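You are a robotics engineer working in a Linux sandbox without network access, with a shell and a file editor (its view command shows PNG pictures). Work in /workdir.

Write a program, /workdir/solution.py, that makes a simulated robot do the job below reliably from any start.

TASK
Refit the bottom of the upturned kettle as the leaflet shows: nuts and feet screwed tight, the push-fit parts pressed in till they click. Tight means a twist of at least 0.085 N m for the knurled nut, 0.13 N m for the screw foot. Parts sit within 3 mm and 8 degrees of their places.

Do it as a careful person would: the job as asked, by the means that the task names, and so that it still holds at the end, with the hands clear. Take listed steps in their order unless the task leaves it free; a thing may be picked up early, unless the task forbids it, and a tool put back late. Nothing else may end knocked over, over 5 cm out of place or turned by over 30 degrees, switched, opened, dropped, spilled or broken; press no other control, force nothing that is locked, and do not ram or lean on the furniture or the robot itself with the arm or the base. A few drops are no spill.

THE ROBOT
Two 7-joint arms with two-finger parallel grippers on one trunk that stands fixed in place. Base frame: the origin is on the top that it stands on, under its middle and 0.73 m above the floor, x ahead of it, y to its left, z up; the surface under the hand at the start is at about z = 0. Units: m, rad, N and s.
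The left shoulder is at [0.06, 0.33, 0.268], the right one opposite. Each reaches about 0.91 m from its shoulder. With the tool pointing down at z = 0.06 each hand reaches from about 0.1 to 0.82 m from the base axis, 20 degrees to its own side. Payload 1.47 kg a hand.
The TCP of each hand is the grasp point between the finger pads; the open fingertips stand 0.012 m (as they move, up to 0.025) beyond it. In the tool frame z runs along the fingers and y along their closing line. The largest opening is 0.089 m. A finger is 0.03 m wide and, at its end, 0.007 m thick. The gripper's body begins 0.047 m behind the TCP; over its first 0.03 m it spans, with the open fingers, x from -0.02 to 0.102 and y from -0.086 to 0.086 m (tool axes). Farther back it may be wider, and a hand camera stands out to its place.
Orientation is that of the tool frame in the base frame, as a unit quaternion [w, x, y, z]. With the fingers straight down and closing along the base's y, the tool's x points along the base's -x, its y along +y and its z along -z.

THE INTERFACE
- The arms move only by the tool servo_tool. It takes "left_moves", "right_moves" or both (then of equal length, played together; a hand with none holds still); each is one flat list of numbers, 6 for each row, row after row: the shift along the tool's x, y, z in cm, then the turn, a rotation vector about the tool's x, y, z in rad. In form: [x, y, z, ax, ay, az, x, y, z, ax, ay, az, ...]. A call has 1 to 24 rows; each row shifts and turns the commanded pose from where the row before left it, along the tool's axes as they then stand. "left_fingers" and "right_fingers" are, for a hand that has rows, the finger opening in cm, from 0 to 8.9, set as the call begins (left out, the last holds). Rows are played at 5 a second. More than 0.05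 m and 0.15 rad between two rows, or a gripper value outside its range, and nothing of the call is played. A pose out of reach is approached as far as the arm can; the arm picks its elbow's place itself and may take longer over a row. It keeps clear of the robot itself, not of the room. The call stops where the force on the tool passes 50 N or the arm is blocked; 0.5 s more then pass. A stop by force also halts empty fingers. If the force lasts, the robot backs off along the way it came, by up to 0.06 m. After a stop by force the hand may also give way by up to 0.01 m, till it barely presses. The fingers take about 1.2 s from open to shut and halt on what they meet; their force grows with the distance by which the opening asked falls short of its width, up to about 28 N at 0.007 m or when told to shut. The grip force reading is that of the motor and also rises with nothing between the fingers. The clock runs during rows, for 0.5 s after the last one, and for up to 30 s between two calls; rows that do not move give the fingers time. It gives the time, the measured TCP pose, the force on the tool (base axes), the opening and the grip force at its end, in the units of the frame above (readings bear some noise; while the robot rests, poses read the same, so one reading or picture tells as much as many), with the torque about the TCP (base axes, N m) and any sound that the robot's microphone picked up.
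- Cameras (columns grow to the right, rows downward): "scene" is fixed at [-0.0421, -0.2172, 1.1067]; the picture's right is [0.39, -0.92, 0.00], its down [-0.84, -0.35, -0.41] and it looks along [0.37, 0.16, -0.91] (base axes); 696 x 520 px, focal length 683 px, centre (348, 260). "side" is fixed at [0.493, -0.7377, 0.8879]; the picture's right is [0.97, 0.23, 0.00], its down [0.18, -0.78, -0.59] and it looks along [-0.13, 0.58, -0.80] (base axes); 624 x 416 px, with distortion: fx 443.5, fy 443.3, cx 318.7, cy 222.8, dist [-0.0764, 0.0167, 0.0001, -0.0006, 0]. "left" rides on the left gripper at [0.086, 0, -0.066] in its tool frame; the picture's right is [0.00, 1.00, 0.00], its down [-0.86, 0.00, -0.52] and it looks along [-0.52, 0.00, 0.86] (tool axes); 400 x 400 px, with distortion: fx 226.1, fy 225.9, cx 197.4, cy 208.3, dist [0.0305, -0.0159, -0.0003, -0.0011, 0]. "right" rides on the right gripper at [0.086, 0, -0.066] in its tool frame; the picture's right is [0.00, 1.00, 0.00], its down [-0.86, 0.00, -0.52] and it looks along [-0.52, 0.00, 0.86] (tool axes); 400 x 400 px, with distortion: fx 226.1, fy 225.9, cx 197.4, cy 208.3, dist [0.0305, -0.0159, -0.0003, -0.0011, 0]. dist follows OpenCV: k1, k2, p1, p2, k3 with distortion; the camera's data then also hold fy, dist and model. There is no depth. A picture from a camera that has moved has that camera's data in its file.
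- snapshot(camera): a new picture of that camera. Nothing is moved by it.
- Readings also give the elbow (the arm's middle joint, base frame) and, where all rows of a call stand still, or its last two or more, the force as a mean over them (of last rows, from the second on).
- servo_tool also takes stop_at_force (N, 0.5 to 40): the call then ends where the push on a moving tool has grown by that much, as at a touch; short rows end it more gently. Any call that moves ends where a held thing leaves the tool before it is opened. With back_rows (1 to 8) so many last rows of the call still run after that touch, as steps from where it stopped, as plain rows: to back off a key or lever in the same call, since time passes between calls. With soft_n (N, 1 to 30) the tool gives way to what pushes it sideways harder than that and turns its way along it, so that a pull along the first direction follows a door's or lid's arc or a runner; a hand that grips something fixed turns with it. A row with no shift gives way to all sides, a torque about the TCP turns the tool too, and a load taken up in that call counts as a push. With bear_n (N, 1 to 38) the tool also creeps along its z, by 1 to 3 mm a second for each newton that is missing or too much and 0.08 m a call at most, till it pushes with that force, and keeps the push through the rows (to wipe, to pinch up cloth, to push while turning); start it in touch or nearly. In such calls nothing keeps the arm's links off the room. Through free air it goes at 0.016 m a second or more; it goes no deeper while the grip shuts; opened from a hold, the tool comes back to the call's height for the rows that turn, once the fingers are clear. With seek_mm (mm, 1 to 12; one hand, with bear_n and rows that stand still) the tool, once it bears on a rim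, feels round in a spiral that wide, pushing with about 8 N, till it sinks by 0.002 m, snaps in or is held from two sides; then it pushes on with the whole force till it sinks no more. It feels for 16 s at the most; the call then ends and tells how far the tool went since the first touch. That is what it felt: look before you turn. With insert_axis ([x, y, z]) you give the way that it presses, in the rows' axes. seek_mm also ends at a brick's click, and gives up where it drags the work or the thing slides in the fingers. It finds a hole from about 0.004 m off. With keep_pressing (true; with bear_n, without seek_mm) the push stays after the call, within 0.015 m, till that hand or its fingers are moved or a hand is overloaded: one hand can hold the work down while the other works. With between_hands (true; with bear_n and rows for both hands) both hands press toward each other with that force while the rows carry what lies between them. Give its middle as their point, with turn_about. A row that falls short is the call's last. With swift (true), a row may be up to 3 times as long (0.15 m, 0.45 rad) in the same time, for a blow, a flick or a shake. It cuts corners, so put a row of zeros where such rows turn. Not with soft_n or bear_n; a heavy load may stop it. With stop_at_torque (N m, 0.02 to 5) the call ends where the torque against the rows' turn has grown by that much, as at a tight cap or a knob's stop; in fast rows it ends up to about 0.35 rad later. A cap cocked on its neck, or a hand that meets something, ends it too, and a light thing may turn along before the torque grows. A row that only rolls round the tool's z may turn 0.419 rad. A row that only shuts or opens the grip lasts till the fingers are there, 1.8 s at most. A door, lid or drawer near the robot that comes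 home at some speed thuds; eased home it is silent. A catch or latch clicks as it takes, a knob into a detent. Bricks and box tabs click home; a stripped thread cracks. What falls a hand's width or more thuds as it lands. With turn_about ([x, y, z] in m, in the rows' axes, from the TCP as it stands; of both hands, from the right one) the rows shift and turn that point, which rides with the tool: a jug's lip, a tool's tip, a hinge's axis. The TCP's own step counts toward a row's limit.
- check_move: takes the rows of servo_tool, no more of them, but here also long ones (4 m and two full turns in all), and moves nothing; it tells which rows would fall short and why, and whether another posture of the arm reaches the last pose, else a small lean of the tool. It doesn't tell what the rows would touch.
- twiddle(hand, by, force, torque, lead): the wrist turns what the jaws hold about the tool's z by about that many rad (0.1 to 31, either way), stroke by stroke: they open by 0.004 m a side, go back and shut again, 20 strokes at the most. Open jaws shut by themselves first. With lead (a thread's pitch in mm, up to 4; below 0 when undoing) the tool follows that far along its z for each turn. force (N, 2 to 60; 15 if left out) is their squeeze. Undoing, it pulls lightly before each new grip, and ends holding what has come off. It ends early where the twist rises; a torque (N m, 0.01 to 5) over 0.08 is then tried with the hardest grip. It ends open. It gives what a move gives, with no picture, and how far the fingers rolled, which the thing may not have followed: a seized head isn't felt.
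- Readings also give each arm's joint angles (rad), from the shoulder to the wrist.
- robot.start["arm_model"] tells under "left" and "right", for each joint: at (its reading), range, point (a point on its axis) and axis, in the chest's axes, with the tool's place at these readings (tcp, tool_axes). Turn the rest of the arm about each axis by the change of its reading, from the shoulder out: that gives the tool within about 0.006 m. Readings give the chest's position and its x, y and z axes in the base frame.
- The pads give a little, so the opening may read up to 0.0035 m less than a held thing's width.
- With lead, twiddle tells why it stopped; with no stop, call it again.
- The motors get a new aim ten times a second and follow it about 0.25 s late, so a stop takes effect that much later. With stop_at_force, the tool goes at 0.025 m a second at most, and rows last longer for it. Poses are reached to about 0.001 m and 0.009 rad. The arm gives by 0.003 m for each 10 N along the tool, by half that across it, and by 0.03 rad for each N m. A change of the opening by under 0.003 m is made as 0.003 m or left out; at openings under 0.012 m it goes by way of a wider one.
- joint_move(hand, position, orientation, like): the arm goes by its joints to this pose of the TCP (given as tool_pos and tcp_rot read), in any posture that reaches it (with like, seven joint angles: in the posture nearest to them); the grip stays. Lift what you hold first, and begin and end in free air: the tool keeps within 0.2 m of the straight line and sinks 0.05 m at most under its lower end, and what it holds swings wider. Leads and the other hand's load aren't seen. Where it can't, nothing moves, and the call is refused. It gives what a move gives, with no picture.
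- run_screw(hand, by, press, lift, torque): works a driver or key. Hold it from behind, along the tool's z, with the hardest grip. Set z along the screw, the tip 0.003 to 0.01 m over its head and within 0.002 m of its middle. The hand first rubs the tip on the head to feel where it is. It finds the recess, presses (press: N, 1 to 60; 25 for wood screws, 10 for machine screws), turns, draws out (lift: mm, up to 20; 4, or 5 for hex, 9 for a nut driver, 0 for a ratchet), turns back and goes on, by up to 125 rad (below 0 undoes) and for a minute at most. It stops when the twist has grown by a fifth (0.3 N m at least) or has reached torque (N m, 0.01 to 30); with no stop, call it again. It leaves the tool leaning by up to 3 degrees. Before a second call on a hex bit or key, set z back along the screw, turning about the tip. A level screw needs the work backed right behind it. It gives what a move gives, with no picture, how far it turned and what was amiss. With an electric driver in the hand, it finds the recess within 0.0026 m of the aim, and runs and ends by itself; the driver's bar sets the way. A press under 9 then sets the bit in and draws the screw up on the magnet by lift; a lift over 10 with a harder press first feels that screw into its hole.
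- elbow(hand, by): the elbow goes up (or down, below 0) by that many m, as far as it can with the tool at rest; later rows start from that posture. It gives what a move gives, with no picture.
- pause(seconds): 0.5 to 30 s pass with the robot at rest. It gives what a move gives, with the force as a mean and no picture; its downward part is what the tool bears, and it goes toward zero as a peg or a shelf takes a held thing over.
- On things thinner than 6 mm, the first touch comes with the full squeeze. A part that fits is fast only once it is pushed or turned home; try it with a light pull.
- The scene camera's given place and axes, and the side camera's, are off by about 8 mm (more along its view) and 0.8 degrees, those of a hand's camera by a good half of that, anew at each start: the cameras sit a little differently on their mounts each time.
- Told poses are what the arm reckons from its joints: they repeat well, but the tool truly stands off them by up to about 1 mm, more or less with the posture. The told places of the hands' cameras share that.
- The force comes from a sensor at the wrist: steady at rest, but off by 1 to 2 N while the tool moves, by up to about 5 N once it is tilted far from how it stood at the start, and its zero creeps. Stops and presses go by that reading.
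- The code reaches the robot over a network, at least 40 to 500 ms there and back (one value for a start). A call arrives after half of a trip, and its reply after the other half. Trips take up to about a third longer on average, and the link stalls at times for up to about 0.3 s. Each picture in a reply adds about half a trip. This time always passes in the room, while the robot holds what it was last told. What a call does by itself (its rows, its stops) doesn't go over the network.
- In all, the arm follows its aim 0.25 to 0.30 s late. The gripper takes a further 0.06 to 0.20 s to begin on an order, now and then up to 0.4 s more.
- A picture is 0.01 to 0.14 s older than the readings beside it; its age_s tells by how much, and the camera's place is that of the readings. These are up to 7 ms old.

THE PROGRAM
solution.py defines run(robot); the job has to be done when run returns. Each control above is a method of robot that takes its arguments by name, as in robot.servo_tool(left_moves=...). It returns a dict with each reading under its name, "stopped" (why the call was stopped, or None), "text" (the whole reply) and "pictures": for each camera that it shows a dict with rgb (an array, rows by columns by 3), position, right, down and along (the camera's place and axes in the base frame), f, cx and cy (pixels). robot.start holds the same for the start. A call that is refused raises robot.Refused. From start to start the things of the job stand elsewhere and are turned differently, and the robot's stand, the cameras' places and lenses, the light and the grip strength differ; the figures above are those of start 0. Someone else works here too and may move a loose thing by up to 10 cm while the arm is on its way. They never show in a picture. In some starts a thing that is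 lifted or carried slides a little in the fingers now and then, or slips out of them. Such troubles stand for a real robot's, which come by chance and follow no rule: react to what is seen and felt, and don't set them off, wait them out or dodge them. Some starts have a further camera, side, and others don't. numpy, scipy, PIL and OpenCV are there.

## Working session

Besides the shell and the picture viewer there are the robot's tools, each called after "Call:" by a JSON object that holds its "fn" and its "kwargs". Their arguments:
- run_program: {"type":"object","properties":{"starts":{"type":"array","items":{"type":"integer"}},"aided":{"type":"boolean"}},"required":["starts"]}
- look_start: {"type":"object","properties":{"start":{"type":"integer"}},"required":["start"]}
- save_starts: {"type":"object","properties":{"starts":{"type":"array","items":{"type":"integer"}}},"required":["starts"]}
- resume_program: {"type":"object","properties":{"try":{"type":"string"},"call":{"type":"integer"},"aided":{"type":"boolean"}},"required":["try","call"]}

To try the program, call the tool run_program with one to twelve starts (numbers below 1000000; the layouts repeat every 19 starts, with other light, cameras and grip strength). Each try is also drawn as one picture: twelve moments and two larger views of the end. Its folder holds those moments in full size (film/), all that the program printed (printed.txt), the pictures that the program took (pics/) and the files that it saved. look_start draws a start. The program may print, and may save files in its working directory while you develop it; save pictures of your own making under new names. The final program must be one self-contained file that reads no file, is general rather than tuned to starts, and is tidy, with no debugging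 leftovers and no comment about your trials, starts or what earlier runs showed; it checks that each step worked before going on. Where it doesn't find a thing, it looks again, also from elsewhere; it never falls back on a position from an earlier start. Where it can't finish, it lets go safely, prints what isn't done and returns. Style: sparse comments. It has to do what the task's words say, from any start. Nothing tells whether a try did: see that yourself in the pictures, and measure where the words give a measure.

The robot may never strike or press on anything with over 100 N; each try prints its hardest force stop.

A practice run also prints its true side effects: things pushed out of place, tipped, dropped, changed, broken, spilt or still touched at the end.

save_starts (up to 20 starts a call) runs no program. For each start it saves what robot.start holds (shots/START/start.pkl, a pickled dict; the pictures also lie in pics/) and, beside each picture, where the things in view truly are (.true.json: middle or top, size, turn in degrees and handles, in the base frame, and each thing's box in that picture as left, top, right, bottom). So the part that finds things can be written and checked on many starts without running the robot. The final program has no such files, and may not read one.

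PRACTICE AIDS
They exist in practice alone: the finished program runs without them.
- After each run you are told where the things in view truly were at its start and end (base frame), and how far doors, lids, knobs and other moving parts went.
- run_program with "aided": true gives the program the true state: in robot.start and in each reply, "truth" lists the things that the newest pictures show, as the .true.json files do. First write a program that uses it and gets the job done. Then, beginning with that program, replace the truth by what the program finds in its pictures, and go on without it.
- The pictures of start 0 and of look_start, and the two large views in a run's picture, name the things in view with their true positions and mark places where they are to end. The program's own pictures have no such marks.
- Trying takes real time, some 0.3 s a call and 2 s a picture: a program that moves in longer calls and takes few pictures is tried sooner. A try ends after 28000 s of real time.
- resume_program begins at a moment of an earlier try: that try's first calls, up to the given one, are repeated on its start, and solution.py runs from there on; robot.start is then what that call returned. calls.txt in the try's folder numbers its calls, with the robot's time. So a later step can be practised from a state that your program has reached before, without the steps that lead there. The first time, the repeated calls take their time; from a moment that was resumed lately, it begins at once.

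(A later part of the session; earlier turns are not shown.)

```bash
cd /workdir; cat dev/src/h_scene.py dev/x_keep.py
```

```text
# ---------------------------------------------------------------- knowing the workplace

EYE_AXIS = np.array([-0.5176, 0.0, 0.8556])
ALIKE = {VENT: SPACER, FOOT: SPACER, PADDLE: RED_LINK}
LOW_THINGS = (at(), shape(slab(4000, 4000, -100, 34)))


def eye_pose(target, distance, yaw, tilt):
    """The tool pose from which the hand's camera looks at a target; at a tilt of 31 degrees it looks straight down."""
    T = at(*target, yaw) @ spin(y=tilt) @ DOWN
    return moved(T, -T[:3, :3] @ (EYE_AXIS * distance + CAMERA))


def family(thing):
    return ALIKE.get(thing.kind, thing.kind)


def confusable(one, other):
    """Whether two sightings are of the same thing."""
    small, large = sorted([one, other], key=lambda thing: max(thing.kind.extent))
    if family(one) is family(other):
        return size((one.middle - other.middle)[:2]) < 0.008 + 0.3 * max(large.kind.extent)
    return family(small).paint in large.kind.paints and clearance([large.solid], small.middle[None, None], 0.0)[0] < 0.004


class Scene(Body):
    """What is known of the room, the kettle and the parts, and the looking that keeps it up to date."""

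    def __init__(self, robot):
        super().__init__(robot)
        self.kettle = None
        self.leaflet = None
        self.sought = None
        self.walls = []
        self.loose = []
        self.fitted = []
        x, y = np.mgrid[0:0.8:0.02, -0.56:0.57:0.02]
        self.cells = np.c_[x.ravel(), y.ravel(), 0 * x.ravel()]
        self.seen = np.zeros(len(self.cells), bool)
        self.bare = np.zeros(len(self.cells), bool)

    def solids(self):
        return self.room + [(self.kettle, KETTLE_HULL), LOW_THINGS] + [thing.solid for thing in self.known(COVER)]

    def known(self, kind):
        return sorted([thing for thing in self.loose if thing.kind is kind], key=lambda thing: -thing.trust)

    def assembly(self):
        """The kettle's top with the parts fitted so far, as one shape."""
        kinds = [step.kind for step in self.fitted]
        covered = COVER in kinds
        shown = self.fitted[kinds.index(SWITCH_ARM):] if covered else self.fitted
        bodies = [step.kind.body + np.r_[step.seat[:2, 3], 0, 0, 0, step.seat[2, 3], step.seat[2, 3], 0] for step in shown[::-1]]
        return np.vstack(bodies + [KETTLE[[0, -3, -2, -1]] if covered else KETTLE])

    def arm_solids(self):
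        out = []
        for arm in self.arms:
            centres = arm.link_centres(arm.chain(arm.q[None]))[0] / MM
            out.append((at(), shape(*[disc(2 * r, max(z - r, 0), z + r, x, y) for (x, y, z), r in zip(centres, LINKS[:, 4])], disc(140, 0, 14, *arm.base[:2] / MM))))
        return out

    def view(self, arm, picture):
        view = View(picture, arm.lens, hand_solids(arm))
        view.arm, view.tool = arm, arm.pose
        view.robot = self.arm_solids() + [(self.other(arm).pose, shape(slab(150, 180, -160, 25, 35)))]
        view.held = [(arm.pose @ arm.held.pose, arm.held.kind.body)] if arm.held else []
        arm.last_view = view
        return view

    def look(self, arm):
        self.call("pause", seconds=0.5)
        reply = self.robot.snapshot(camera=arm.name)
        keep(self, arm, reply)  # DEV
        return self.view(arm, reply["pictures"][arm.name])

    def go(self, arm, goal, posture=None):
        self.park(self.other(arm))
        self.travel(arm, goal, posture)

    def map_room(self, views, margin):
        masks = [~view.shadow(view.screens + view.robot + [(self.kettle, KETTLE_BULK)], int(4 + margin / MM)) for view in views]
        self.leaflet = spot_leaflet(views[:4], masks[:4])
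        face = self.leaflet @ LEAFLET_LEAN
        self.walls = spot_walls(views, [mask & ~view.shadow([(face, LEAFLET)], 6) for view, mask in zip(views, masks)], self.leaflet)
        extra = margin / MM
        self.room = CAMERA_STAND + [
            (face, shape(slab(60, 436 + 2 * extra, 0, 308 + extra, 27 - extra))), (self.leaflet, shape(slab(140, 436, 0, 130, 140))),
            *[(wall, shape(slab(1000, 4000, 0, 2000, 485 - extra))) for wall in self.walls]]
        self.plan_parking()

    def get_bearings(self):
        """Finds the kettle and the room from where the hands stand, then learns where the cameras sit."""
        views = [self.view(arm, self.robot.start["pictures"][arm.name]) for arm in self.arms]
        for arm in self.arms:
            q = np.r_[arm.q[:6], wrap(arm.q[6] + 80 * DEG)]
            q[6] = np.clip(q[6], arm.low[6] + 0.1, arm.high[6] - 0.1)
            self.swing(arm, q, arm.pose @ inv(arm.tool(arm.q[None])[0]) @ arm.tool(q[None])[0])
            views.append(self.look(arm))
        fits = []
        for view in views[1], views[0], views[3], views[2]:
            fits.append(spot_kettle(view))
            if fits[-1][1] > 0.6:
                break
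        pose, agree = max(fits, key=lambda fit: fit[1])
        if agree < 0.3:
            raise Trouble("the kettle is not to be seen")
        self.kettle = at(*pose[:2, 3], KETTLE_TOP, heading(pose))
        self.map_room(views, 0.018)
        for arm in self.arms:
            views += self.calibrate(arm)
        for view in views:
            view.pose = view.told @ view.arm.lens
        self.map_room(views, 0.0)
        return views

    def calibrate(self, arm):
        views, fits, yaws = [], [], []
        for distance, tilt in [(0.19, 0), (0.19, 31), (0.19, 0), (0.24, 15), (0.2, 20), (0.2, 0), (0.21, 31), (0.22, 10)]:
            goals = [eye_pose(self.kettle[:3, 3], distance, yaw, tilt * DEG) for yaw in ROUND[::2]]
            Q, costs = self.postures(arm, goals)
            for yaw in yaws:
                costs += 2 * np.maximum(np.cos(ROUND[::2] - yaw) + 0.3, 0) ** 2
            costs[self.gaps(arm, Q)[1] < 0.018] = np.inf
            best = costs.argmin()
            if not np.isfinite(costs[best]):
                continue
            self.go(arm, goals[best], Q[best])
            view = self.look(arm)
            fit, agree = match_kettle(view, self.kettle, 0.028)
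            note("CAL", arm.name, round(ROUND[::2][best] / DEG), (fit[:3, 3] / MM).round(1), round(heading(fit) / DEG, 1), round(agree, 2))  # DEV
            if agree > 0.45:
                views.append(view)
                fits.append(fit)
                yaws.append(ROUND[::2][best])
            if len(views) >= 4:
                kettle, agree, lens = fit_lens(views, fits)
                note("LENS", arm.name, (lens[:3, 3] / MM).round(2), (turn_of(lens) / DEG).round(2), (kettle[:3, 3] / MM).round(2), round(heading(kettle) / DEG, 2), round(agree, 2))  # DEV
                if agree > 0.5:
                    self.kettle, arm.lens = kettle, lens
                    return views
        raise Trouble("the %s camera does not show the kettle well" % arm.name)

    def table_mask(self, view):
        """The pixels in which nothing hides the table."""
        standing = [(self.kettle, KETTLE_HULL), (self.leaflet @ LEAFLET_LEAN, LEAFLET), (self.leaflet, shape(slab(160, 430, 0, 2, 78)))]
        hidden = view.shadow(view.screens + view.robot + view.held, 5) | view.shadow(CAMERA_STAND + standing, 3)
        rows, columns = np.indices(hidden.shape)
        points = view.on_level(np.dstack([columns, rows]), 0).reshape(hidden.shape + (3,))
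        for wall in self.walls:
            hidden |= carry(inv(wall), points)[..., 0] > -0.004
        return ~hidden & (size(points - view.pose[:3, 3]) < 0.62)

    def well_seen(self, view, points):
        way = view.pose[:3, 3] - points
        return view.holds(view.project(points), 14) & (size(way) < 0.43) & (way[:, 2] > 0.66 * size(way))

    def in_reach(self, points):
        reach = np.minimum(*[size((points - arm.base)[:, :2]) for arm in self.arms])
        free = clearance(self.room + [(self.kettle, KETTLE_BULK)], (points * (1, 1, 0) + 0.005 * UP)[:, None], 0.0)
        return (reach > 0.085) & (reach < 0.72) & (points[:, 0] > -0.005) & (free > 0.004)

    def scan(self, view):
        """Brings the list of loose things up to date with a picture; returns the things that it shows."""
        clear = self.table_mask(view)
        if clear.mean() < 0.04:
            return []
        found = self.scan_cover(view, clear)
        clear &= ~view.shadow([thing.solid for thing in self.known(COVER)], 4)
        if clear.mean() < 0.02:
            return found
        evidence = Evidence(view, clear)
        bare = np.float32(evidence.filled < -0.5)
        pixels, shown = view.project(self.cells), self.well_seen(view, self.cells)
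        shown &= sample(cv2.erode(np.float32(clear), np.ones((7, 7))), pixels) > 0.5
        self.seen |= shown
        self.bare[shown] = sample(cv2.blur(bare, (11, 11)), pixels[shown]) > 0.85

        def gone(thing):
            """Whether bare table shows in its place, or this picture should show it better than the one that did."""
            spots, distance = view.project(thing.filling()), size(thing.middle - view.pose[:3, 3])
            if thing.kind is COVER or distance > 0.45:
                return False
            open_share, bare_share = (np.mean(sample(mask, spots) * view.holds(spots, 8)) for mask in (np.float32(clear), bare))
            return bare_share > 0.7 or open_share > 0.99 and thing.trust < 0.45 * min(1, 0.2 / distance)

        covers = [thing.solid for thing in self.known(COVER)]
        earlier = [thing for thing in self.loose if not gone(thing) and (thing.kind is COVER or clearance(covers, thing.middle[None, None], 0.0)[0] > 0)]
        for thing in evidence.things(self.sought):
            distance = size(thing.middle - view.pose[:3, 3])
            thing.trust *= min(1, 0.2 / distance)
            thing.evidence = [evidence] if distance < 0.2 else []
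            if thing.trust < 0.16 and thing.kind is not self.sought or not self.in_reach(thing.middle[None])[0]:
                continue
            same = [old for old in earlier if confusable(old, thing)]
            if thing.evidence and thing.trust > 0.4 or all(thing.weight > old.weight for old in same):
                earlier = [old for old in earlier if old not in same]
                found.append(thing)
        self.loose = earlier + [thing for thing in found if thing not in earlier]
        note("scan", [(t.kind.name, (t.middle / MM).round().tolist(), round(float(t.trust), 2)) for t in found])  # DEV
        return found

    def scan_cover(self, view, clear):
        if any(step.kind is COVER for step in self.fitted) or any(arm.held and arm.held.kind is COVER for arm in self.arms):
            return []

        def share_shown(pose):
            rim = view.project(carry(pose, np.c_[0.07 * np.cos(ROUND), 0.07 * np.sin(ROUND), 0.035 + 0 * ROUND]))
            return np.mean(sample(np.float32(clear), rim) * view.holds(rim))

        pose, agree = spot_cover(view, clear)
        cover = Thing(COVER, pose, agree * share_shown(pose) * (agree > 0.5))
        for old in self.known(COVER):
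            if cover.trust > 0.35 or cover.trust > old.trust or (share_shown(old.pose) > 0.55 and apart(old.pose, pose) > 0.02):
                self.loose.remove(old)
        if cover.trust < 0.15 or self.known(COVER):
            return []
        self.loose.append(cover)
        return [cover]

    def survey(self, enough, distance=0.3, near=None):
        """Looks at the table, or at the part of it near a given place, the largest unseen piece first."""
        wanted = self.in_reach(self.cells)
        worth = wanted * (1.0 if near is None else np.interp(size((self.cells - near)[:, :2]), (0.04, 0.13, 0.17), (6, 1, 0)))
        if not worth.any():
            return
        plans = []
        for arm in self.arms:
            targets = self.cells[self.random.choice(len(worth), 110, p=worth / worth.sum())]
            goals = [eye_pose(target, distance, self.random.uniform(0, 2 * np.pi), self.random.choice([10, 31]) * DEG) for target in targets]
            Q, costs = self.postures(arm, goals)
            costs[self.gaps(arm, Q)[1] < 0.025] = np.inf
            for goal, q, cost in zip(goals, Q, costs):
                if cost < 3:
                    view = copy.copy(arm.last_view)
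                    view.pose = goal @ inv(view.tool) @ view.pose
                    view.screens = [(goal, view.screens[0][1])]
                    shown = wanted & self.well_seen(view, self.cells)
                    shown[shown] = view.sees(self.cells[shown] + 0.003 * UP, self.room[:3] + [(self.kettle, KETTLE_HULL)])
                    plans.append((arm, goal, q, cost, shown))
        last = None
        while plans and not enough():
            gains = [worth[shown & ~self.seen].sum() * (1 if arm is last else 0.6) / (1 + 0.3 * cost) for arm, _, _, cost, shown in plans]
            last, goal, q, _, shown = plans.pop(int(np.argmax(gains)))
            note("SURVEY", last.name, (shown & ~self.seen).sum(), "left", (wanted & ~self.seen).sum(), len(plans))  # DEV
            if worth[shown & ~self.seen].sum() < 4:
                break
            try:
                self.go(last, goal, q)
            except Trouble:
                continue
            self.scan(self.look(last))
            worth = worth * np.where(shown, 0.4, 1)

    def find(self, kind, near=None):
        for distance, place in [(0.23, near)] * (near is not None) + [(0.3, None), (0.3, None), (0.2, None)]:
            if not self.known(kind):
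                self.sought, self.seen[:] = kind, False
                self.survey(lambda: self.known(kind), distance, place)
        if not self.known(kind):
            raise Lost("no %s is to be seen" % kind.name)
        return self.known(kind)[0]

    def examine(self, arm, thing):
        """Takes a close look at a thing; returns it as it is now, or None where it is no longer there."""
        view = self.look(arm)
        found = [new for new in self.scan(view) if family(new) is family(thing)]
        new = min(found, key=lambda new: size(new.middle - thing.middle), default=None)
        if new is None or size(new.middle - thing.middle) > 0.012 + 0.3 * max(thing.kind.extent):
            if thing in self.loose and thing.misses < 2 and new is None:
                thing.misses += 1
                thing.doubtful = not thing.measured
                return thing
            self.loose = [old for old in self.loose if old is not thing]
            return None
        self.loose = [old for old in self.loose if old is not thing or old is new]
        if new.kind is COVER:
            new.pose = sharpen([view], COVER, new.pose, 0.0015)
        elif new.evidence:
            others = [old.solid for old in self.loose if old is not new and old.kind is not COVER]
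            new.propped = clearance(others, new.filling()[None], 0.0)[0] < 1.5 * MM
            if size(new.middle - thing.middle) < 0.014:
                new.evidence = [old for old in thing.evidence if old.view.arm is arm and apart(old.view.pose, view.pose) > 0.04][-2:] + new.evidence
                new.rivals += [thing] * thing.expected
            decide(new)
        new.measured = True
        return new if new.kind is thing.kind else None

    def track_kettle(self, view, span=0.004):
        """Measures the kettle anew, since it is loose in its cradle."""
        body = self.assembly()
        pose = search([view], body, self.kettle, grid(FLAT, (span, 0.001), (span, 0.001), (8 * span, 0.016)), view.held, every=2)
        pose, agree, _ = refine([view], body, pose, others=view.held)
        note("kettle", (pose[:2, 3] / MM).round(2), round(heading(pose) / DEG, 2), round(agree, 2))  # DEV
        if agree > 0.33:
            self.kettle = pose
        elif span < 0.01:
            self.track_kettle(view, 0.012)
        else:
            raise Trouble("the kettle is not where it was")


import pickle, time, zlib
T0 = time.time(); DEVB = [None]; LOG = []
def note(*a):
    b = DEVB[0]
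    line = '%7.1f %4d ' % (b.reply['time_s'], getattr(b, 'calls', 0)) if b else ''
    line += ' '.join(str(x) for x in a).replace('np.float64', '').replace('np.float32', '')
    LOG.append(line); open('log.txt', 'a').write(line + '\n')
def watch(b): DEVB[0] = b; pickle.dump(b.robot.start['arm_model'], open('model.pkl', 'wb'))
def called(b, control, a):
    b.calls = getattr(b, 'calls', 0) + 1
    r = b.reply; h = a.get('hand') or ('left' if 'left_moves' in a else 'right' if 'right_moves' in a else getattr(b, 'lasthand', 'left')); b.lasthand = h
    arm = b.arms[h == 'right']
    open('calls_dev.txt', 'a').write('%7.1f %4d %s %s p %s w %.1f g %.1f F %s M %s %s | %s | %s\n' % (r['time_s'], b.calls, control[:5], h[0], (arm.pose[:3, 3] * 1000).round(1), r[h + '_gripper_width'] * 1000, r[h + '_gripper_force'], arm.force, arm.torque,
        {k: (len(v) // 6 if k.endswith('moves') else round(v, 2)) for k, v in a.items() if k not in ('hand', 'position', 'orientation', 'like')}, r['stopped'], r.get('heard')))
    if r.get('heard') and 'snap' not in str(r['heard']): note('HEARD', r['heard'])
    if r['stopped'] and 'stop_at_force' not in a and 'stop_at_torque' not in a: note('STOPPED', r['stopped'])
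def keep(b, arm, reply, tag=''):
    b.n = getattr(b, 'n', 0) + 1; b.calls = getattr(b, 'calls', 0) + 1
    d = dict(reply['pictures'][arm.name]); d['state'] = {k: v for k, v in b.reply.items() if k not in ('pictures', 'text', 'truth')}
    d['truth'] = reply.get('truth'); d['hand'] = arm.name; d['lens'] = arm.lens
    d['scene'] = dict(kettle=b.kettle, leaflet=b.leaflet, walls=b.walls, room=b.room, lens={a.name: a.lens for a in b.arms}, fitted=len(b.fitted), parking=[a.parking for a in b.arms],
                      loose=[(t.kind.name, t.pose, t.trust) for t in b.loose], bare=b.bare, held=arm.held and (arm.held.kind.name, arm.held.pose, arm.held.width))
    pickle.dump(d, open('v%03d.pkl' % b.n, 'wb'))
    note('[v%03d %s real %.0f cpu %.0f]' % (b.n, arm.name, time.time() - T0, time.process_time()))
def report(b):
    print('sim %.0f real %.0f cpu %.0f' % (b.reply['time_s'], time.time() - T0, time.process_time()), 'seeks', sum('SEEK' in l for l in LOG))
    for l in [l for l in LOG if 'TROUBLE' in l or 'HEARD' in l][:4]: print(l[:90])
```

```bash
cd /workdir; cat dev/src/c_move.py dev/src/b_arm.py; cat /tmp/lg.sh /tmp/cl.sh
```

```text
# ---------------------------------------------------------------- moving

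TABLE = (at(), shape(slab(4000, 4000, -100, 0)))
CAMERA_STAND = [
    (at(), shape(disc(104, 0, 48), disc(70, 0, 80), slab(170, 60, 72, 108, x=-2))),
    (frame((-0.005, 0, 0.09), (0, -17 * DEG, 0)), shape(slab(60, 50, 0, 900)))]
TRAVEL_GAP = 14 * MM


class Body:
    """The two arms, and what they have to keep clear of."""

    def __init__(self, robot):
        self.robot = robot
        self.arms = [Arm(name, robot.start) for name in ("left", "right")]
        self.room = list(CAMERA_STAND)
        self.random = np.random.default_rng(1)
        self.clicks = 0
        self.read(robot.start)

    def read(self, reply):
        self.reply = reply
        self.clicks += "snap" in str(reply.get("heard"))
        for arm in self.arms:
            w, x, y, z = reply[arm.name + "_tcp_rot"]
            arm.pose = at(*reply[arm.name + "_tool_pos"])
            arm.pose[:3, :3] = Rotation.from_quat([x, y, z, w]).as_matrix()
            arm.q = np.array(reply[arm.name + "_joint angles"])
            arm.opening = float(np.clip(reply[arm.name + "_gripper_width"], 0, 0.0889))
            arm.force = np.array(reply[arm.name + "_ft_force"])
            arm.torque = np.array(reply[arm.name + "_torque"])

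    def call(self, control, **arguments):
        self.read(getattr(self.robot, control)(**arguments))
        called(self, control, arguments)  # DEV
        return self.reply

    def other(self, arm):
        return self.arms[arm is self.arms[0]]

    def solids(self):
        return self.room

    def hand_gap(self, arm, poses, opening):
        balls = np.vstack([finger_balls(opening, fine=False), palm_balls(opening), arm.load])
        return clearance(self.solids() + [TABLE], carry(poses, balls[:, :3]), balls[:, 3])

    def gaps(self, arm, Q, opening=None, now=False):
        """Clearance of the links and of the hand with its load; the other arm is as now, or parked."""
        opening = arm.opening if opening is None else opening
        chain = arm.chain(Q)
        links = arm.link_centres(chain)
        balls = np.vstack([finger_balls(opening, fine=False), palm_balls(opening), arm.load[::4]])
        tools = chain[:, 7] @ arm.rest
        hand = carry(tools, balls[:, :3])
        link_gap = clearance(self.solids() + [TABLE], links[:, 5:], arm.radii[5:])

        other = self.other(arm)
        chain = other.chain(np.array([other.q if now or other.parking is None else other.parking]))
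        theirs = np.vstack([other.link_centres(chain)[0], carry(chain[0, 7] @ other.rest, [(0, 0, -0.09), (0, 0, -0.03)])])
        their_radii = np.r_[other.radii, 0.115, 0.09]
        mine = np.concatenate([links, hand], 1)
        radii = np.r_[arm.radii, balls[:, 3]]
        across = size(mine[:, 5:, None] - theirs) - radii[5:, None] - their_radii
        own = size(mine[:, 18:, None] - mine[:, None, :8]) - radii[18:, None] - radii[:8]
        wrist = size(hand[:, :, None] - links[:, None, 14:20]) - balls[:, 3, None] - arm.radii[14:20]
        link_gap = np.minimum(link_gap, np.minimum(across.min((1, 2)) - 0.005, own.min((1, 2)) + 0.005))
        return np.minimum(link_gap, wrist.min((1, 2)) + 0.02), self.hand_gap(arm, tools, opening)

    def postures(self, arm, goals, opening=None, follow=None):
        """For each tool pose the best posture and its cost; follow holds poses to go on to from there."""
        seeds = [arm.seeds(T) for T in goals]
        owner = np.repeat(np.arange(len(goals)), [len(s) for s in seeds])
        Q, good = arm.solve(np.array(goals)[owner], np.vstack(seeds))
        Q, owner = Q[good], owner[good]
        best, costs = np.zeros((len(goals), 7)), np.full(len(goals), np.inf)
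        if not len(Q):
            return best, costs
        cost = self.strain(arm, Q, opening)
        for poses in follow or []:
            onward, good = arm.solve(np.array(poses)[owner], Q, 5)
            good &= np.abs(onward - Q).max(1) < 0.7
            cost = np.where(good, np.maximum(cost, self.strain(arm, onward, opening)), np.inf)
        cost = cost + 0.12 * size((Q - arm.q) * (1, 1, 1, 1, 1, 1, 0.5))
        for i in np.argsort(-cost):
            best[owner[i]], costs[owner[i]] = Q[i], cost[i]
        return best, costs

    def strain(self, arm, Q, opening):
        gap = self.gaps(arm, Q, opening)[0]
        cost = (0.15 * Q[:, 2] ** 2 + 0.12 * Q[:, 4] ** 2 + 60 * np.maximum(0.05 - gap, 0)
                + 8 * np.maximum(0.35 - arm.slack(Q), 0) + 3 * np.maximum(0.8 - Q[:, 3], 0)
                + 4 * np.maximum(0.35 - np.abs(Q[:, 5]), 0) + 2.5 * np.maximum(np.abs(Q[:, 0] + Q[:, 2] - 0.25) - 1, 0))
        return np.where(gap > 0.016, cost, np.inf)

    def route(self, arm, goal):
        """Postures to pass on the way to a goal posture: the shortest way through a small road map."""
        ends = np.array([arm.q, goal])
        poses, seeds = [], []
        for q, T in zip(ends, arm.tool(ends)):
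            aside = self.random.normal(0, 0.02, (4, 3))
            for step in [UP * rise for rise in (0.04, 0.1, 0.18, 0.27)] + [*(aside + UP * 0.06), -0.04 * T[:3, 2], -0.1 * T[:3, 2]]:
                poses.append(moved(T, step))
                seeds.append(q)
        for share in np.linspace(0, 1, 36):
            q = arm.q + (goal - arm.q) * share + self.random.normal(0, 0.25, 7)
            inward = self.random.uniform(-0.2, 1.3) if self.random.random() < 0.5 else q[0] + q[2]
            bearing, reach = -arm.side * inward, self.random.uniform(0.26, 0.5)
            place = arm.base + (reach * np.cos(bearing), reach * np.sin(bearing), self.random.uniform(0.28, 0.42))
            poses.append(at(*place) @ DOWN)
            seeds.append((inward - q[2], -0.3, q[2], 2.2, 0, 1.2, 0))
        Q, good = arm.solve(np.array(poses), seeds)
        Q[-36:, 6] = np.linspace(arm.q[6], goal[6], 36)
        Q = Q[good]
        nodes = np.vstack([ends, Q[np.minimum(*self.gaps(arm, Q, now=True)) > TRAVEL_GAP]])
        length = np.abs(nodes[:, None] - nodes).max(-1) + 0.3 * size(nodes[:, None] - nodes) + 0.7
        checked = set()
        while True:
            total, before = csgraph.dijkstra(length, indices=0, return_predecessors=True)
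            if not np.isfinite(total[1]):
                return nodes[:0]
            way = [1]
            while way[0]:
                way.insert(0, before[way[0]])
            for leg in zip(way, way[1:]):
                if leg not in checked and not self.passable(arm, *nodes[list(leg)]):
                    length[leg] = np.inf
                    break
                checked.add(leg)
            else:
                return nodes[way[1:]]

    def passable(self, arm, q0, q1):
        share = np.linspace(0, 1, int(np.abs((q1 - q0) * (1, 1, 1, 1, 0.6, 0.6, 0.3)).max() / 0.035) + 4)[:, None]
        Q = q0 + (q1 - q0) * share
        path = arm.tool(Q)[:, :3, 3]
        lower = min(path[[0, -1], 2])
        if size(path - path[0] - (path[-1] - path[0]) * share).max() > 0.15 or path[:, 2].min() < lower - np.clip(lower - 0.15, 0.006, 0.035):
            return False
        gap = np.minimum(*self.gaps(arm, Q, now=True))
        from_ends = np.minimum(gap[0] + 0.15 * size(path - path[0]), gap[-1] + 0.15 * size(path - path[-1]))
        return bool((gap > np.minimum(TRAVEL_GAP + 0.006, from_ends - 0.003)).all())

    def travel(self, arm, goal, posture=None):
        if posture is None:
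            (posture,), (cost,) = self.postures(arm, [goal])
            if not np.isfinite(cost):
                raise Trouble("out of reach of the %s arm" % arm.name)
        for _ in range(6):
            way = self.route(arm, posture)
            for q, T in zip(way, [*arm.tool(way)[:-1], goal]):
                if not self.swing(arm, q, T) or np.abs(arm.q - q).max() > 0.2:
                    break
            if apart(arm.pose, goal) < 0.005 and size(turn_of(inv(arm.pose) @ goal)) < 0.05:
                return
        raise Trouble("no free way for the %s arm" % arm.name)

    def swing(self, arm, q, pose, halvings=2):
        x, y, z, w = Rotation.from_matrix(pose[:3, :3]).as_quat().tolist()
        try:
            reply = self.call("joint_move", hand=arm.name, position=pose[:3, 3].tolist(), orientation=[w, x, y, z], like=q.tolist())
        except self.robot.Refused:
            middle = (arm.q + q) / 2
            return halvings and self.swing(arm, middle, arm.tool(middle[None])[0], halvings - 1) and self.swing(arm, q, pose, halvings - 1)
        if reply["stopped"]:
            raise Trouble(reply["stopped"])
        return True

    def slide(self, arm, goal, opening=None, step=0.02, turn=0.12, rest=0, **options):
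        """A straight move of the tool from where it is."""
        change = inv(arm.pose) @ goal
        twist = turn_of(change)
        count = int(np.clip(np.ceil(max(size(change[:3, 3]) / step, size(twist) / turn)), 1, 24 - rest))
        rows = [np.r_[100 * change[:3, 3] / count @ spin(*twist * i / count)[:3, :3], twist / count] for i in range(count)]
        return self.play(arm, rows + [np.zeros(6)] * rest, opening, **options)

    def play(self, arm, rows, opening=None, **options):
        options[arm.name + "_moves"] = np.ravel(rows).astype(float).tolist()
        if opening is not None:
            options[arm.name + "_fingers"] = float(np.clip(100 * opening, 0, 8.9))
        return self.call("servo_tool", **options)

    def nudge(self, arm, by):
        return self.play(arm, np.r_[100 * by @ arm.pose[:3, :3], 0, 0, 0])

    def fingers(self, arm, opening):
        return self.play(arm, np.zeros(6), opening)

    def settle(self, arm, goal):
        for _ in range(3):
            if apart(arm.pose, goal) < 0.45 * MM and size(turn_of(inv(arm.pose) @ goal)) < 0.012:
                break
            self.slide(arm, goal, rest=1)

    def plan_parking(self):
        Q = np.array([(inward, -0.45, 0, 1.35, 0, 2.2, 0) for inward in (0, 0.15, 0.3, 0.5)])
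        for arm in self.arms:
            arm.parking = Q[np.argmax(np.minimum(np.minimum(*self.gaps(arm, Q)), 0.04))]

    def park(self, arm):
        if np.abs(arm.q - arm.parking)[:6].max() > 0.2:
            q = np.r_[arm.parking[:6], np.clip(arm.q[6], -1.5, 1.5)]
            self.travel(arm, arm.tool(q[None])[0], q)


# ---------------------------------------------------------------- the robot's body

CAMERA = np.array([0.086, 0.0, -0.066])
PAD = 15.5 * MM

# Balls round the links with the arm straight up: link, ahead, outward, up, radius.
LINKS = np.array([
    (0, 0, 0, 20, 64), (0, 0, 0, 95, 56), (0, 0, 0, 165, 56), (1, 0, 0, 225, 56), (1, 0, 0, 272, 58),
    (2, 0, -80, 275, 58), (2, 0, -80, 365, 58), (2, 0, -20, 385, 55), (2, 0, 0, 450, 50),
    (3, 10, -10, 505, 52), (3, 52, -30, 561, 56),
    (4, 52, 55, 561, 54), (4, 5, 55, 605, 54), (4, -30, 55, 635, 54),
    (4, -25, 0, 650, 50), (4, -25, 0, 705, 48), (4, -25, 0, 755, 48),
    (5, -25, 45, 805, 40), (5, -25, 72, 855, 40), (5, -25, 72, 905, 46),
    (6, -25, 0, 903, 50), (6, -65, 0, 903, 50), (6, -101, 0, 880, 50), (6, -101, 0, 935, 48), (6, -101, 0, 985, 44)])


def fingertip(opening):
    """How far the fingertips stand beyond the TCP."""
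    swing = 0.035465 - (0.0889 - opening) / 2
    return np.sqrt(0.055 ** 2 - swing ** 2) - 0.03004


def finger_balls(opening, fine=True):
    tip, gap = fingertip(opening) / MM, opening / 2 / MM
    if fine:
        rows = [(x, gap + y, tip - z, 1) for x in np.linspace(-14.5, 14.5, 7)
                for y, z in ((1, 1), (6, 1), (1, 6), (6, 6), (1, 12), (13, 12), (1, 19), (13, 19), (13, 27), (13, 36))]
    else:
        rows = [(x, gap + y, tip - z, r) for x in (-9, 9) for y, z, r in ((4, 6, 9), (7, 20, 11), (7, 36, 11))]
    return np.array([(x, s * y, z, r) for s in (-1, 1) for x, y, z, r in rows]) * MM


def palm_balls(opening):
    gap = opening / 2 / MM
    rows = [(0, s * y, z, r) for s in (-1, 1) for y, z, r in ((gap + 12, -28, 19), (gap * 0.7 + 33, -46, 22), (gap * 0.8 + 30, -66, 22))]
    rows += [(x, y, z, 17) for x in (-17, 17) for y in (-34, 0, 34) for z in (-63, -95, -130)]
    rows += [(93, 0, -80, 20), (70, 0, -99, 12), (48, 0, -114, 12), (0, 0, -150, 45)]
    rows += [(-46, y, z, 15) for y in (-10, 10) for z in (-93, -108)]
    return np.array(rows) * MM


class Arm:
    def __init__(self, name, start):
        model = start["arm_model"][name]
        self.name = name
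        self.side = 1 if name == "left" else -1
        chest = np.array(start["chest position"])
        self.zero = np.array(model["at"])
        self.low, self.high = np.array(model["range"]).T
        self.pivots = np.array(model["point"]) + chest
        self.axes = np.array(model["axis"]) / size(np.array(model["axis"]))[:, None]
        self.rest = at(*(np.array(model["tcp"]) + chest))
        self.rest[:3, :3] = Rotation.from_matrix(np.array(model["tool_axes"]).T).as_matrix()
        self.skews = np.array([np.cross(np.eye(3), axis) for axis in self.axes])
        self.base = self.pivots[0] * (1, 1, 0)
        upright = self.chain(np.zeros((1, 7)))[0]
        self.balls = np.array([carry(inv(upright[link]), self.base + np.array([x, self.side * y, z]) * MM)
                               for link, x, y, z, _ in LINKS])
        self.radii = LINKS[:, 4] * MM
        self.lens = np.eye(4)
        self.load = np.zeros((0, 4))
        self.q = self.pose = self.opening = self.force = self.torque = self.parking = self.held = None

    def hold(self, thing):
        """Notes what is between the fingers, with its pose in the tool's frame."""
        self.held, rims = thing, [np.zeros((0, 3))]
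        for prism in thing.kind.body[thing.kind.body[:, 7] == 0] if thing else []:
            rim = outline(prism, 0.02)[0][::1 if prism[2] > 0.02 else 3]
            rims += [carry(thing.pose, np.c_[rim, np.full(len(rim), z)]) for z in prism[5:7]]
        self.load = np.insert(np.vstack(rims), 3, 3 * MM, axis=1)

    def chain(self, Q):
        angle = (Q - self.zero)[..., None, None]
        steps = np.tile(np.eye(4), (len(Q), 7, 1, 1))
        R = np.eye(3) + np.sin(angle) * self.skews + (1 - np.cos(angle)) * (self.skews @ self.skews)
        steps[..., :3, :3] = R
        steps[..., :3, 3] = self.pivots - (R @ self.pivots[..., None])[..., 0]
        out = np.tile(np.eye(4), (len(Q), 8, 1, 1))
        for i in range(7):
            out[:, i + 1] = out[:, i] @ steps[:, i]
        return out

    def tool(self, Q):
        return self.chain(Q)[:, 7] @ self.rest

    def link_centres(self, chain):
        T = chain[:, LINKS[:, 0]]
        return (T[..., :3, :3] @ self.balls[..., None])[..., 0] + T[..., :3, 3]

    def solve(self, goals, seeds, rounds=14):
        """Joint angles for tool poses, keeping each seed's upper-arm twist; also which of them are good."""
        Q = np.array(seeds, float)
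        free = [0, 1, 3, 4, 5]
        for _ in range(rounds):
            chain = self.chain(Q)
            T = chain[:, 7] @ self.rest
            z = T[:, :3, 2]
            error = np.c_[goals[:, :3, 3] - T[:, :3, 3], 0.3 * (goals[:, :3, 2] - z)]
            joints = chain[:, free]
            axes = (joints[..., :3, :3] @ self.axes[free, :, None])[..., 0]
            pivots = (joints[..., :3, :3] @ self.pivots[free, :, None])[..., 0] + joints[..., :3, 3]
            J = np.concatenate([np.cross(axes, T[:, None, :3, 3] - pivots), 0.3 * np.cross(axes, z[:, None])], -1)
            step = np.linalg.solve(J @ J.transpose(0, 2, 1) + 2e-5 * np.eye(5), J @ error[..., None])[..., 0]
            Q[:, free] += step * np.minimum(1, 0.6 / (np.abs(step).max(1, keepdims=True) + 1e-9))
            Q[:, [0, 4]] = wrap(Q[:, [0, 4]])
            Q[:, :6] = np.clip(Q[:, :6], self.low[:6], self.high[:6])
        T = self.tool(Q)
        roll = np.arctan2((goals[:, :3, 0] * T[:, :3, 1]).sum(1), (goals[:, :3, 0] * T[:, :3, 0]).sum(1))
        Q[:, 6] = wrap(Q[:, 6] - self.side * roll)
        exact = (size(goals[:, :3, 3] - T[:, :3, 3]) < 0.5 * MM) & (size(goals[:, :3, 2] - T[:, :3, 2]) < 0.003)
        return Q, exact & (self.slack(Q) > 0.04)

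    def slack(self, Q):
        return np.minimum(Q - self.low, self.high - Q).min(-1)

    def seeds(self, goal):
        reach = goal[:3, 3] - 0.2 * goal[:3, 2] - self.base
        bearing = -self.side * np.arctan2(reach[1], reach[0])
        wrists = [(0, 1.0)] if goal[2, 2] < -0.95 else [(0, 1.0), (0, -0.7), (1.3, 0.9), (-1.3, 0.9)]
        return [(bearing - twist, -0.2, twist, 2.2, roll, bend, 0)
                for twist in (0, 0.35, 0.7, 1.1, -0.4, -0.9) for roll, bend in wrists]
#!/bin/bash
# lg.sh run from to [width]
awk -v a=$2 -v b=$3 '$1>=a && $1<=b' /workdir/runs/$1/log.txt | grep -v "${5:-SURVEY\|stroke\| scan }" | sed 's/\[v\([0-9]*\) \(.\).*/v\1\2/; s/  */ /g; s/\.0\b/./g' | cut -c1-${4:-150}
#!/bin/bash
awk -v a=$2 -v b=$3 '$1>=a && $1<=b' /workdir/runs/$1/calls_dev.txt | sed 's/  */ /g; s/_moves//; s/_fingers/_f/; s/| None//g; s/stop_at_/s/; s/; the commanded.*//' | cut -c1-${4:-170}
```

```bash
cd /workdir; ls runs | tail -14; for r in $(ls runs | grep '^03[34]'); do echo == $r; awk '/STEP pilot/{f=1} /STEP kettle control/{f=0} f' runs/$r/log.txt | grep 'in hand\|over\|down\|SEEK\|clicked\|pick\|TROUBLE' | sed 's/  */ /g' | cut -c1-120 | head -14; done
```

```text
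032_start3
032_start4
032_start5
032_start7
032_start8
033_start0
033_start1
033_start6
034_start14
034_start17
034_start18
034_start3
034_start7
034_start8
== 033_start0
 509.9 360 pick width 11.8 of 12.0 off [-0.78 0.24 0.05]
 547.5 387 pick width 11.5 of 12.0 off [ 0.25 -0.07 -0.03]
 577.1 409 pick width 11.5 of 12.0 off [-0.56 -0.18 0.38]
 586.8 419 in hand [-0.39 0.43 -0. ] [-0. -3.2 0. ] 0.72
 589.4 421 over [0.2 0.23 9.9 ]
 590.9 422 down [0.4 0.33 5. ] limit 3.6
 608.1 423 SEEK [ 2.6 -1.07 2.9 ] chest axes: [[1.0, 0.0, 0.0001], [0.0, 1.0, 0.0], [-0.0001, 0.0, 1.0]] None
 610.6 426 clicked 1 [ 1.6 -0.57 -1. ] [-2.8 1.6 14.2]
== 033_start1
 1035.0 556 pick width 12.0 of 12.0 off [ 0.05 -0.1 0.38]
 1083.1 583 pick width 11.5 of 12.0 off [ 1. -0.06 -0.19]
 1122.1 606 pick width 12.0 of 12.0 off [ 0.29 0.64 -0.02]
 1136.1 616 in hand [ 1.58 -0.01 -0. ] [ 0. -6.5 -0. ] 0.66
 1143.9 621 over [-0.33 0.18 9.7 ]
 1145.6 622 down [ 0.27 -0.22 6.6 ] limit 3.6
 1163.2 623 SEEK [0.57 0.08 4.1 ] head pan, tilt: [-0.04, 1.023] None
 1174.5 624 SEEK [2.17 0.08 2.7 ] stopped in row 3 (left hand): it sank and bears again, or is held from two sides; the 
 1174.5 624 clicked 1 [2.17 0.08 2.7 ] [-1.8 0.9 0.8]
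== 033_start6
 759.1 464 pick width 11.6 of 12.0 off [-0.34 0.28 0.01]
 796.5 488 pick width 11.9 of 12.0 off [-0.58 -0.6 -0.72]
 808.8 498 in hand [0.08 0.47 0. ] [-0. -3.9 -0. ] 0.69
 813.5 501 over [-0.1 0.03 10.5 ]
 815.2 502 down [0.4 0.23 5.4 ] limit 3.6
 832.7 503 SEEK [0.6 0.23 2.7 ] chest axes: [[1.0, 0.0, 0.0001], [0.0, 1.0, 0.0], [-0.0001, 0.0, 1.0]] None
 836.0 506 clicked 1 [ 0.4 0.43 -1. ] [-2.4 0.1 15.1]
== 034_start14
 578.5 346 pick width 12.0 of 12.0 off [-0.09 0.67 0.33]
 616.3 369 pick width 11.5 of 12.0 off [-0.4 -0.65 -0.25]
 653.0 392 pick width 11.5 of 12.0 off [-0.09 -0.51 -0.02]
 664.4 402 in hand [-1.04 0.38 -0. ] [ 0. -5.5 -0. ] 0.65
 667.7 404 over [-0.48 0.04 10.2 ]
 669.5 405 down [0.62 0.04 4.6 ] limit 3.6
 687.0 406 SEEK [ 0.82 -0.26 2.5 ] 
 689.1 408 clicked 1 [ 1.02 -0.36 -1. ] [ 0.2 0.2 11.5]
== 034_start17
 598.4 387 pick width 24.0 of 22.5 off [0.07 0.36 0.22]
 637.1 411 pick width 11.6 of 12.0 off [-0.11 -0.34 -0.53]
 669.9 435 pick width 12.1 of 12.0 off [-0.92 0.08 -0.12]
 679.3 445 in hand [ 0.33 -0.15 0. ] [ 0. -2.8 0. ] 0.54
 682.9 448 over [ 0.04 -0.05 10.2 ]
 684.4 449 down [0.74 0.55 4.7 ] limit 3.6
 701.7 450 SEEK [1.14 0.05 2.6 ] 
 703.4 452 clicked 1 [ 1.04 -0.25 -1. ] [-2. 2. 11.3]
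== 034_start18
== 034_start3
 494.3 350 pick width 24.0 of 22.5 off [-0.4 -0.14 0.21]
 529.1 372 pick width 11.6 of 12.0 off [ 0.11 -0.05 -0.22]
 561.3 395 pick width 12.0 of 12.0 off [0.65 0.23 0.28]
 573.0 405 in hand [-1.22 0.18 0. ] [-0. -8.8 0. ] 0.53
 576.7 408 over [ 0.05 -0.39 9.8 ]
 578.3 409 down [ 0.35 -0.59 4.8 ] limit 3.6
 595.6 410 SEEK [ 0.05 -0.09 2.3 ] 
 598.2 413 clicked 1 [ 0.25 -0.29 -0.6 ] [ 0.7 1.4 14.1]
== 034_start7
 611.7 413 pick width 24.8 of 22.5 off [-0.6 -1.59 0.71]
 652.8 439 pick width 11.5 of 12.0 off [ 0.55 0.81 -0.47]
 689.9 465 pick width 12.1 of 12.0 off [0.13 0.07 0.48]
 701.2 475 in hand [-1.81 0.19 -0. ] [-0. -6.2 -0. ] 0.7
 707.0 480 over [-0.4 0.36 10.2 ]
 708.4 481 down [-0.3 -0.14 5.6 ] limit 3.6
 725.7 482 SEEK [-0.4 0.06 4.9 ] 
 742.5 483 SEEK [-3.5 0.36 5.8 ] 
 759.4 484 SEEK [-3.1 -0.04 5.4 ] 
 759.4 484 TROUBLE the pilot light does not go onto its seat
 784.8 504 pick width 11.5 of 12.0 off [-0.18 0.01 -0.32]
 794.1 514 in hand [-0.94 -0.59 -0. ] [ 0. -5. 0.] 0.67
 796.7 516 over [ 0.24 0.3 10.1 ]
 798.1 517 down [0.04 0.5 5.4 ] limit 3.6
== 034_start8
 619.3 407 pick width 24.1 of 22.5 off [ 0.22 -0.23 0.11]
 625.6 411 TROUBLE stopped (left hand): the held thing left the tool; the commanded pose is now the measured one
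 625.6 411 TROUBLE the pilot light slipped out
 773.2 525 TROUBLE the pilot light does not come right
 929.5 644 TROUBLE the pilot light does not come right
 1021.5 713 scan [('bottom cover', [294.0, -339.0, 22.0], 0.82)]
 1094.2 752 scan [('bottom cover', [293.0, -341.0, 22.0], 0.42)]
 1098.0 755 scan [('bottom cover', [293.0, -338.0, 22.0], 0.4)]
 1161.1 787 scan [('bottom cover', [293.0, -339.0, 22.0], 0.48)]
 1215.7 812 scan [('bottom cover', [294.0, -339.0, 22.0], 0.58), ('screw foot', [163.0, -212.0, 7.0], 0.61)]
 1230.6 818 scan [('bottom cover', [294.0, -339.0, 22.0], 0.76)]
 1271.5 839 scan [('bottom cover', [294.0, -339.0, 22.0], 0.6)]
 1288.8 850 scan [('bottom cover', [293.0, -340.0, 22.0], 0.36)]
 1352.1 880 scan [('bottom cover', [294.0, -340.0, 22.0], 0.69)]
```

```bash
cd /workdir; /tmp/cl.sh 034_start7 700 760 190; echo; /tmp/cl.sh 034_start14 664 692 190; echo; /tmp/cl.sh 034_start3 572 600 190; cat /tmp/h1.py | head -40
```

```text
 700.1 473 servo r p [ 425.6 -149.3 209.6] w 12.1 g 28.1 F [-0.1 -0.4 0.5] M [0.11 0.01 0.01] {'right': 3}  
 701.2 474 pause r p [ 425.6 -149.3 209.5] w 12.1 g 28.1 F [ 0. -0.4 0.6] M [0.11 0.01 0.01] {'seconds': 0.5}  
 702.7 476 servo r p [ 425.7 -149.5 201.4] w 12.1 g 27.7 F [-0.1 -0.3 0.3] M [ 0.1 -0.01 0.02] {'right': 2}  
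 703.8 477 servo r p [ 425.9 -150.4 200.4] w 12.1 g 28.1 F [ 0. -0.4 0.5] M [0.1 0.01 0.01] {'right': 2}  
 704.8 478 servo r p [ 426.6 -149. 201.2] w 12.1 g 27.6 F [-0.2 -0.3 0.3] M [ 0.08 -0.03 0.02] {'right': 2}  
 705.9 479 servo r p [ 425.6 -149.3 201.3] w 12.1 g 28.0 F [-0.3 -0.3 0.2] M [ 0.09 -0.04 0.02] {'right': 2}  
 707.0 480 pause r p [ 425.6 -149.3 201.3] w 12.1 g 28.0 F [-0.3 -0.3 0.4] M [ 0.1 -0.03 0.01] {'seconds': 0.5}  
 708.4 481 servo r p [ 425.7 -149.8 196.7] w 11.5 g 27.6 F [ 0. 0. -0.1] M [0.13 0.03 0.02] {'sforce': 4, 'right': 5} | stopped in row 4 (right hand): the force on the tool changed by as muc
 725.7 482 servo r p [ 425.6 -149.6 196. ] w 11.5 g 28.4 F [-1.6 -2.5 7.3] M [ 0.03 0.04 -0.01] {'bear_n': 6, 'seek_mm': 2, 'right': 3}  
 742.5 483 servo r p [ 422.5 -149.3 196.9] w 11.5 g 27.9 F [ 4.8 -2. 6.8] M [ 0. -0.18 -0.01] {'bear_n': 6, 'seek_mm': 3, 'right': 3}  
 759.4 484 servo r p [ 422.9 -149.7 196.5] w 11.5 g 27.6 F [4. 0.5 5.6] M [ 0.08 -0.11 -0.01] {'bear_n': 6, 'seek_mm': 4, 'right': 3}  

 664.4 401 pause r p [ 425.3 -102. 209.4] w 11.5 g 27.8 F [ 0.9 -0.1 0.1] M [0.02 0.13 0. ] {'seconds': 0.5}  
 666.4 403 servo r p [ 424.9 -101.5 201.7] w 11.5 g 27.8 F [ 1. -0.4 0.2] M [0.07 0.15 0.01] {'right': 2}  
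 667.7 404 pause r p [ 424.8 -101.5 201.8] w 11.5 g 27.7 F [ 0.7 -0.5 -0.1] M [0.08 0.11 0.01] {'seconds': 0.5}  
 669.5 405 servo r p [ 425.9 -101.5 196.2] w 11.5 g 28.2 F [ 0.9 -0.1 0.8] M [ 0.07 0.14 -0.01] {'sforce': 4, 'right': 5} | stopped in row 5 (right hand): the force on the tool changed by as
 687.0 406 servo r p [ 426.1 -101.8 194.1] w 11.5 g 27.8 F [2.6 1.2 5. ] M [ 0.1 0.07 -0.04] {'bear_n': 6, 'seek_mm': 2, 'right': 3}  
 688.0 407 servo r p [ 426.1 -101.7 194. ] w 11.5 g 28.1 F [ 0.9 -0.7 10.2] M [0.09 0.11 0.03] {'right': 1}  
 689.1 408 servo r p [ 426.3 -101.9 190.6] w 11.5 g 28.6 F [ 0.9 -0.3 11.4] M [-0.01 0.15 -0.01] {'right': 1}  | snap
 690.2 409 servo r p [ 425.9 -102.3 190.6] w 11.5 g 28.1 F [3.4 1. 3.5] M [ 0.07 0.07 -0.03] {'right': 1}  
 691.2 410 servo r p [ 425.9 -102.3 190.6] w 11.5 g 27.9 F [2.3 0.6 2.8] M [ 0.01 0.09 -0.01] {'right': 1}  

 573.0 404 pause l p [ 474.5 -101.7 209.6] w 12.0 g 27.8 F [-0.1 0.7 -0.1] M [-0.1 -0.03 0.02] {'seconds': 0.5}  
 574.5 406 servo l p [ 474.8 -101.4 200.8] w 12.0 g 28.4 F [-0.1 0.7 -0.1] M [-0.09 -0.04 0.02] {'left': 2}  
 575.6 407 servo l p [ 474.8 -101.5 201.1] w 12.0 g 27.8 F [0.1 0.5 0.1] M [-0.06 -0.02 0.02] {'left': 2}  
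 576.7 408 pause l p [ 474.8 -101.5 201.1] w 12.0 g 27.5 F [0.1 0.5 0.1] M [-0.06 0. 0.01] {'seconds': 0.5}  
 578.3 409 servo l p [ 475.1 -101.7 196.1] w 12.0 g 27.6 F [0.5 0.2 0.1] M [-0.04 0.02 0.01] {'sforce': 4, 'left': 5} | stopped in row 5 (left hand): the force on the tool changed by as much
 595.6 410 servo l p [ 474.8 -101.2 193.6] w 12.0 g 27.9 F [3.7 0.3 4.6] M [-0.1 -0.07 0.06] {'bear_n': 6, 'seek_mm': 2, 'left': 3}  
 596.5 411 servo l p [ 474.7 -101.3 193.5] w 12.0 g 27.7 F [ 2.5 1.4 10. ] M [-0.01 -0.06 -0.03] {'left': 1}  
 597.3 412 servo l p [ 474.7 -101.2 193.5] w 12.0 g 28.1 F [ 0.3 2.2 14.1] M [ 0. -0.04 0.02] {'left': 1}  
 598.2 413 servo l p [ 475. -101.4 190.7] w 12.0 g 27.2 F [ 0.8 1.9 14.2] M [ 0.01 -0.01 0. ] {'left': 1}  | snap
 599.0 414 servo l p [ 475. -101.4 190.7] w 12.0 g 27.9 F [1.5 0.7 7.7] M [-0.03 -0.06 0.02] {'left': 1}  
 599.9 415 servo l p [ 475. -101.4 190.7] w 12.0 g 28.0 F [ 3.2 -1. 3.3] M [-0.09 -0.09 0.01] {'left': 1}  
import sys;sys.path.insert(0,'/workdir/dev')
from lab import *
# believed vs true pose of the held part
lim=float(sys.argv[1])
for run in sorted(sum((glob.glob('/workdir/runs/'+a) for a in sys.argv[2:]),[])):
    out=[];allv=[]
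    for f in sorted(glob.glob(run+'/v*.pkl')):
        p=load(f);h=p['scene']['held']
        if not h or not p['truth']: continue
        a=state(p);k=KN[h[0]];T=a.pose@h[1];m=carry(T,k.middle)
        c=[q for q in p['truth'] if q['name']==h[0]]
        if not c: continue
        q=min(c,key=lambda q:size(np.array(q['centre'])-m));d=(np.array(q['centre'])-m)@a.pose[:3,:3]*1000
        if size(d)>40: continue
        tilt=q['tilt']-np.degrees(np.arccos(T[2,2].clip(-1,1)));allv.append(np.r_[d,tilt])
        if abs(d[:2]).max()>lim or abs(d[2])>lim+1 or abs(tilt)>4: out.append(f"{f[-7:-4]} {h[0].split()[-1]} {d.round(1)} t{tilt:.0f}")
    print(run.split('/')[-1],len(allv),np.mean(allv,0).round(1),np.std(allv,0).round(1),'; '.join(out))
```

```bash
cd /workdir; python /tmp/h1.py 0 '03[34]_*' 2>&1 | grep -i pilot | cut -c1-170 | head -50; grep -n "SEEK\|down\|in hand" runs/034_start7/log.txt | sed -n '14,60p' | sed 's/  */ /g' | cut -c1-90
```

```text
271: 708.4 481 down [-0.3 -0.14 5.6 ] limit 3.6
272: 725.7 482 SEEK [-0.4 0.06 4.9 ] 
273: 742.5 483 SEEK [-3.5 0.36 5.8 ] 
274: 759.4 484 SEEK [-3.1 -0.04 5.4 ] 
291: 794.1 514 in hand [-0.94 -0.59 -0. ] [ 0. -5. 0.] 0.67
293: 798.1 517 down [0.04 0.5 5.4 ] limit 3.6
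294: 815.4 518 SEEK [0.44 0.4 4.9 ] 
295: 832.2 519 SEEK [-2.46 -0.8 5.3 ] 
296: 849.1 520 SEEK [-1.96 2.7 5.8 ] 
313: 881.7 548 in hand [ 0.61 -0.18 -0. ] [ 0. -3.7 0. ] 0.65
315: 888.8 554 down [0.57 0.31 6. ] limit 3.6
316: 906.0 555 SEEK [1.67 1.31 4.7 ] 
317: 916.9 556 SEEK [-4.03 -4.79 6. ] 
318: 933.8 557 SEEK [-5.83 -1.59 5.5 ] 
335: 968.0 586 in hand [0.51 0.38 0. ] [ 0. -3.7 0. ] 0.8
337: 975.2 592 down [0.81 0.04 5.9 ] limit 3.6
338: 992.4 593 SEEK [-1.59 -1.46 4.9 ] 
339: 1009.3 594 SEEK [-3.09 -1.66 5.5 ] 
340: 1026.2 595 SEEK [-7.49 0.24 6.5 ] 
357: 1060.7 625 in hand [-0.41 0.55 0. ] [-0. -5.7 -0. ] 0.68
359: 1068.0 631 down [0.21 1.04 5.7 ] limit 3.6
360: 1085.3 632 SEEK [1.11 1.34 4.9 ] 
361: 1102.2 633 SEEK [-0.99 3.94 4.8 ] 
362: 1118.0 634 SEEK [-2.69 -5.06 5.6 ] 
379: 1153.5 662 in hand [-0.41 0.3 0. ] [-0. -3.1 -0. ] 0.74
381: 1157.4 665 down [0.09 0.07 6.4 ] limit 3.6
382: 1174.7 666 SEEK [-0.11 -0.33 5. ] 
383: 1191.5 667 SEEK [-0.91 -0.23 4.7 ] 
384: 1208.4 668 SEEK [0.09 0.27 4.8 ] 
```

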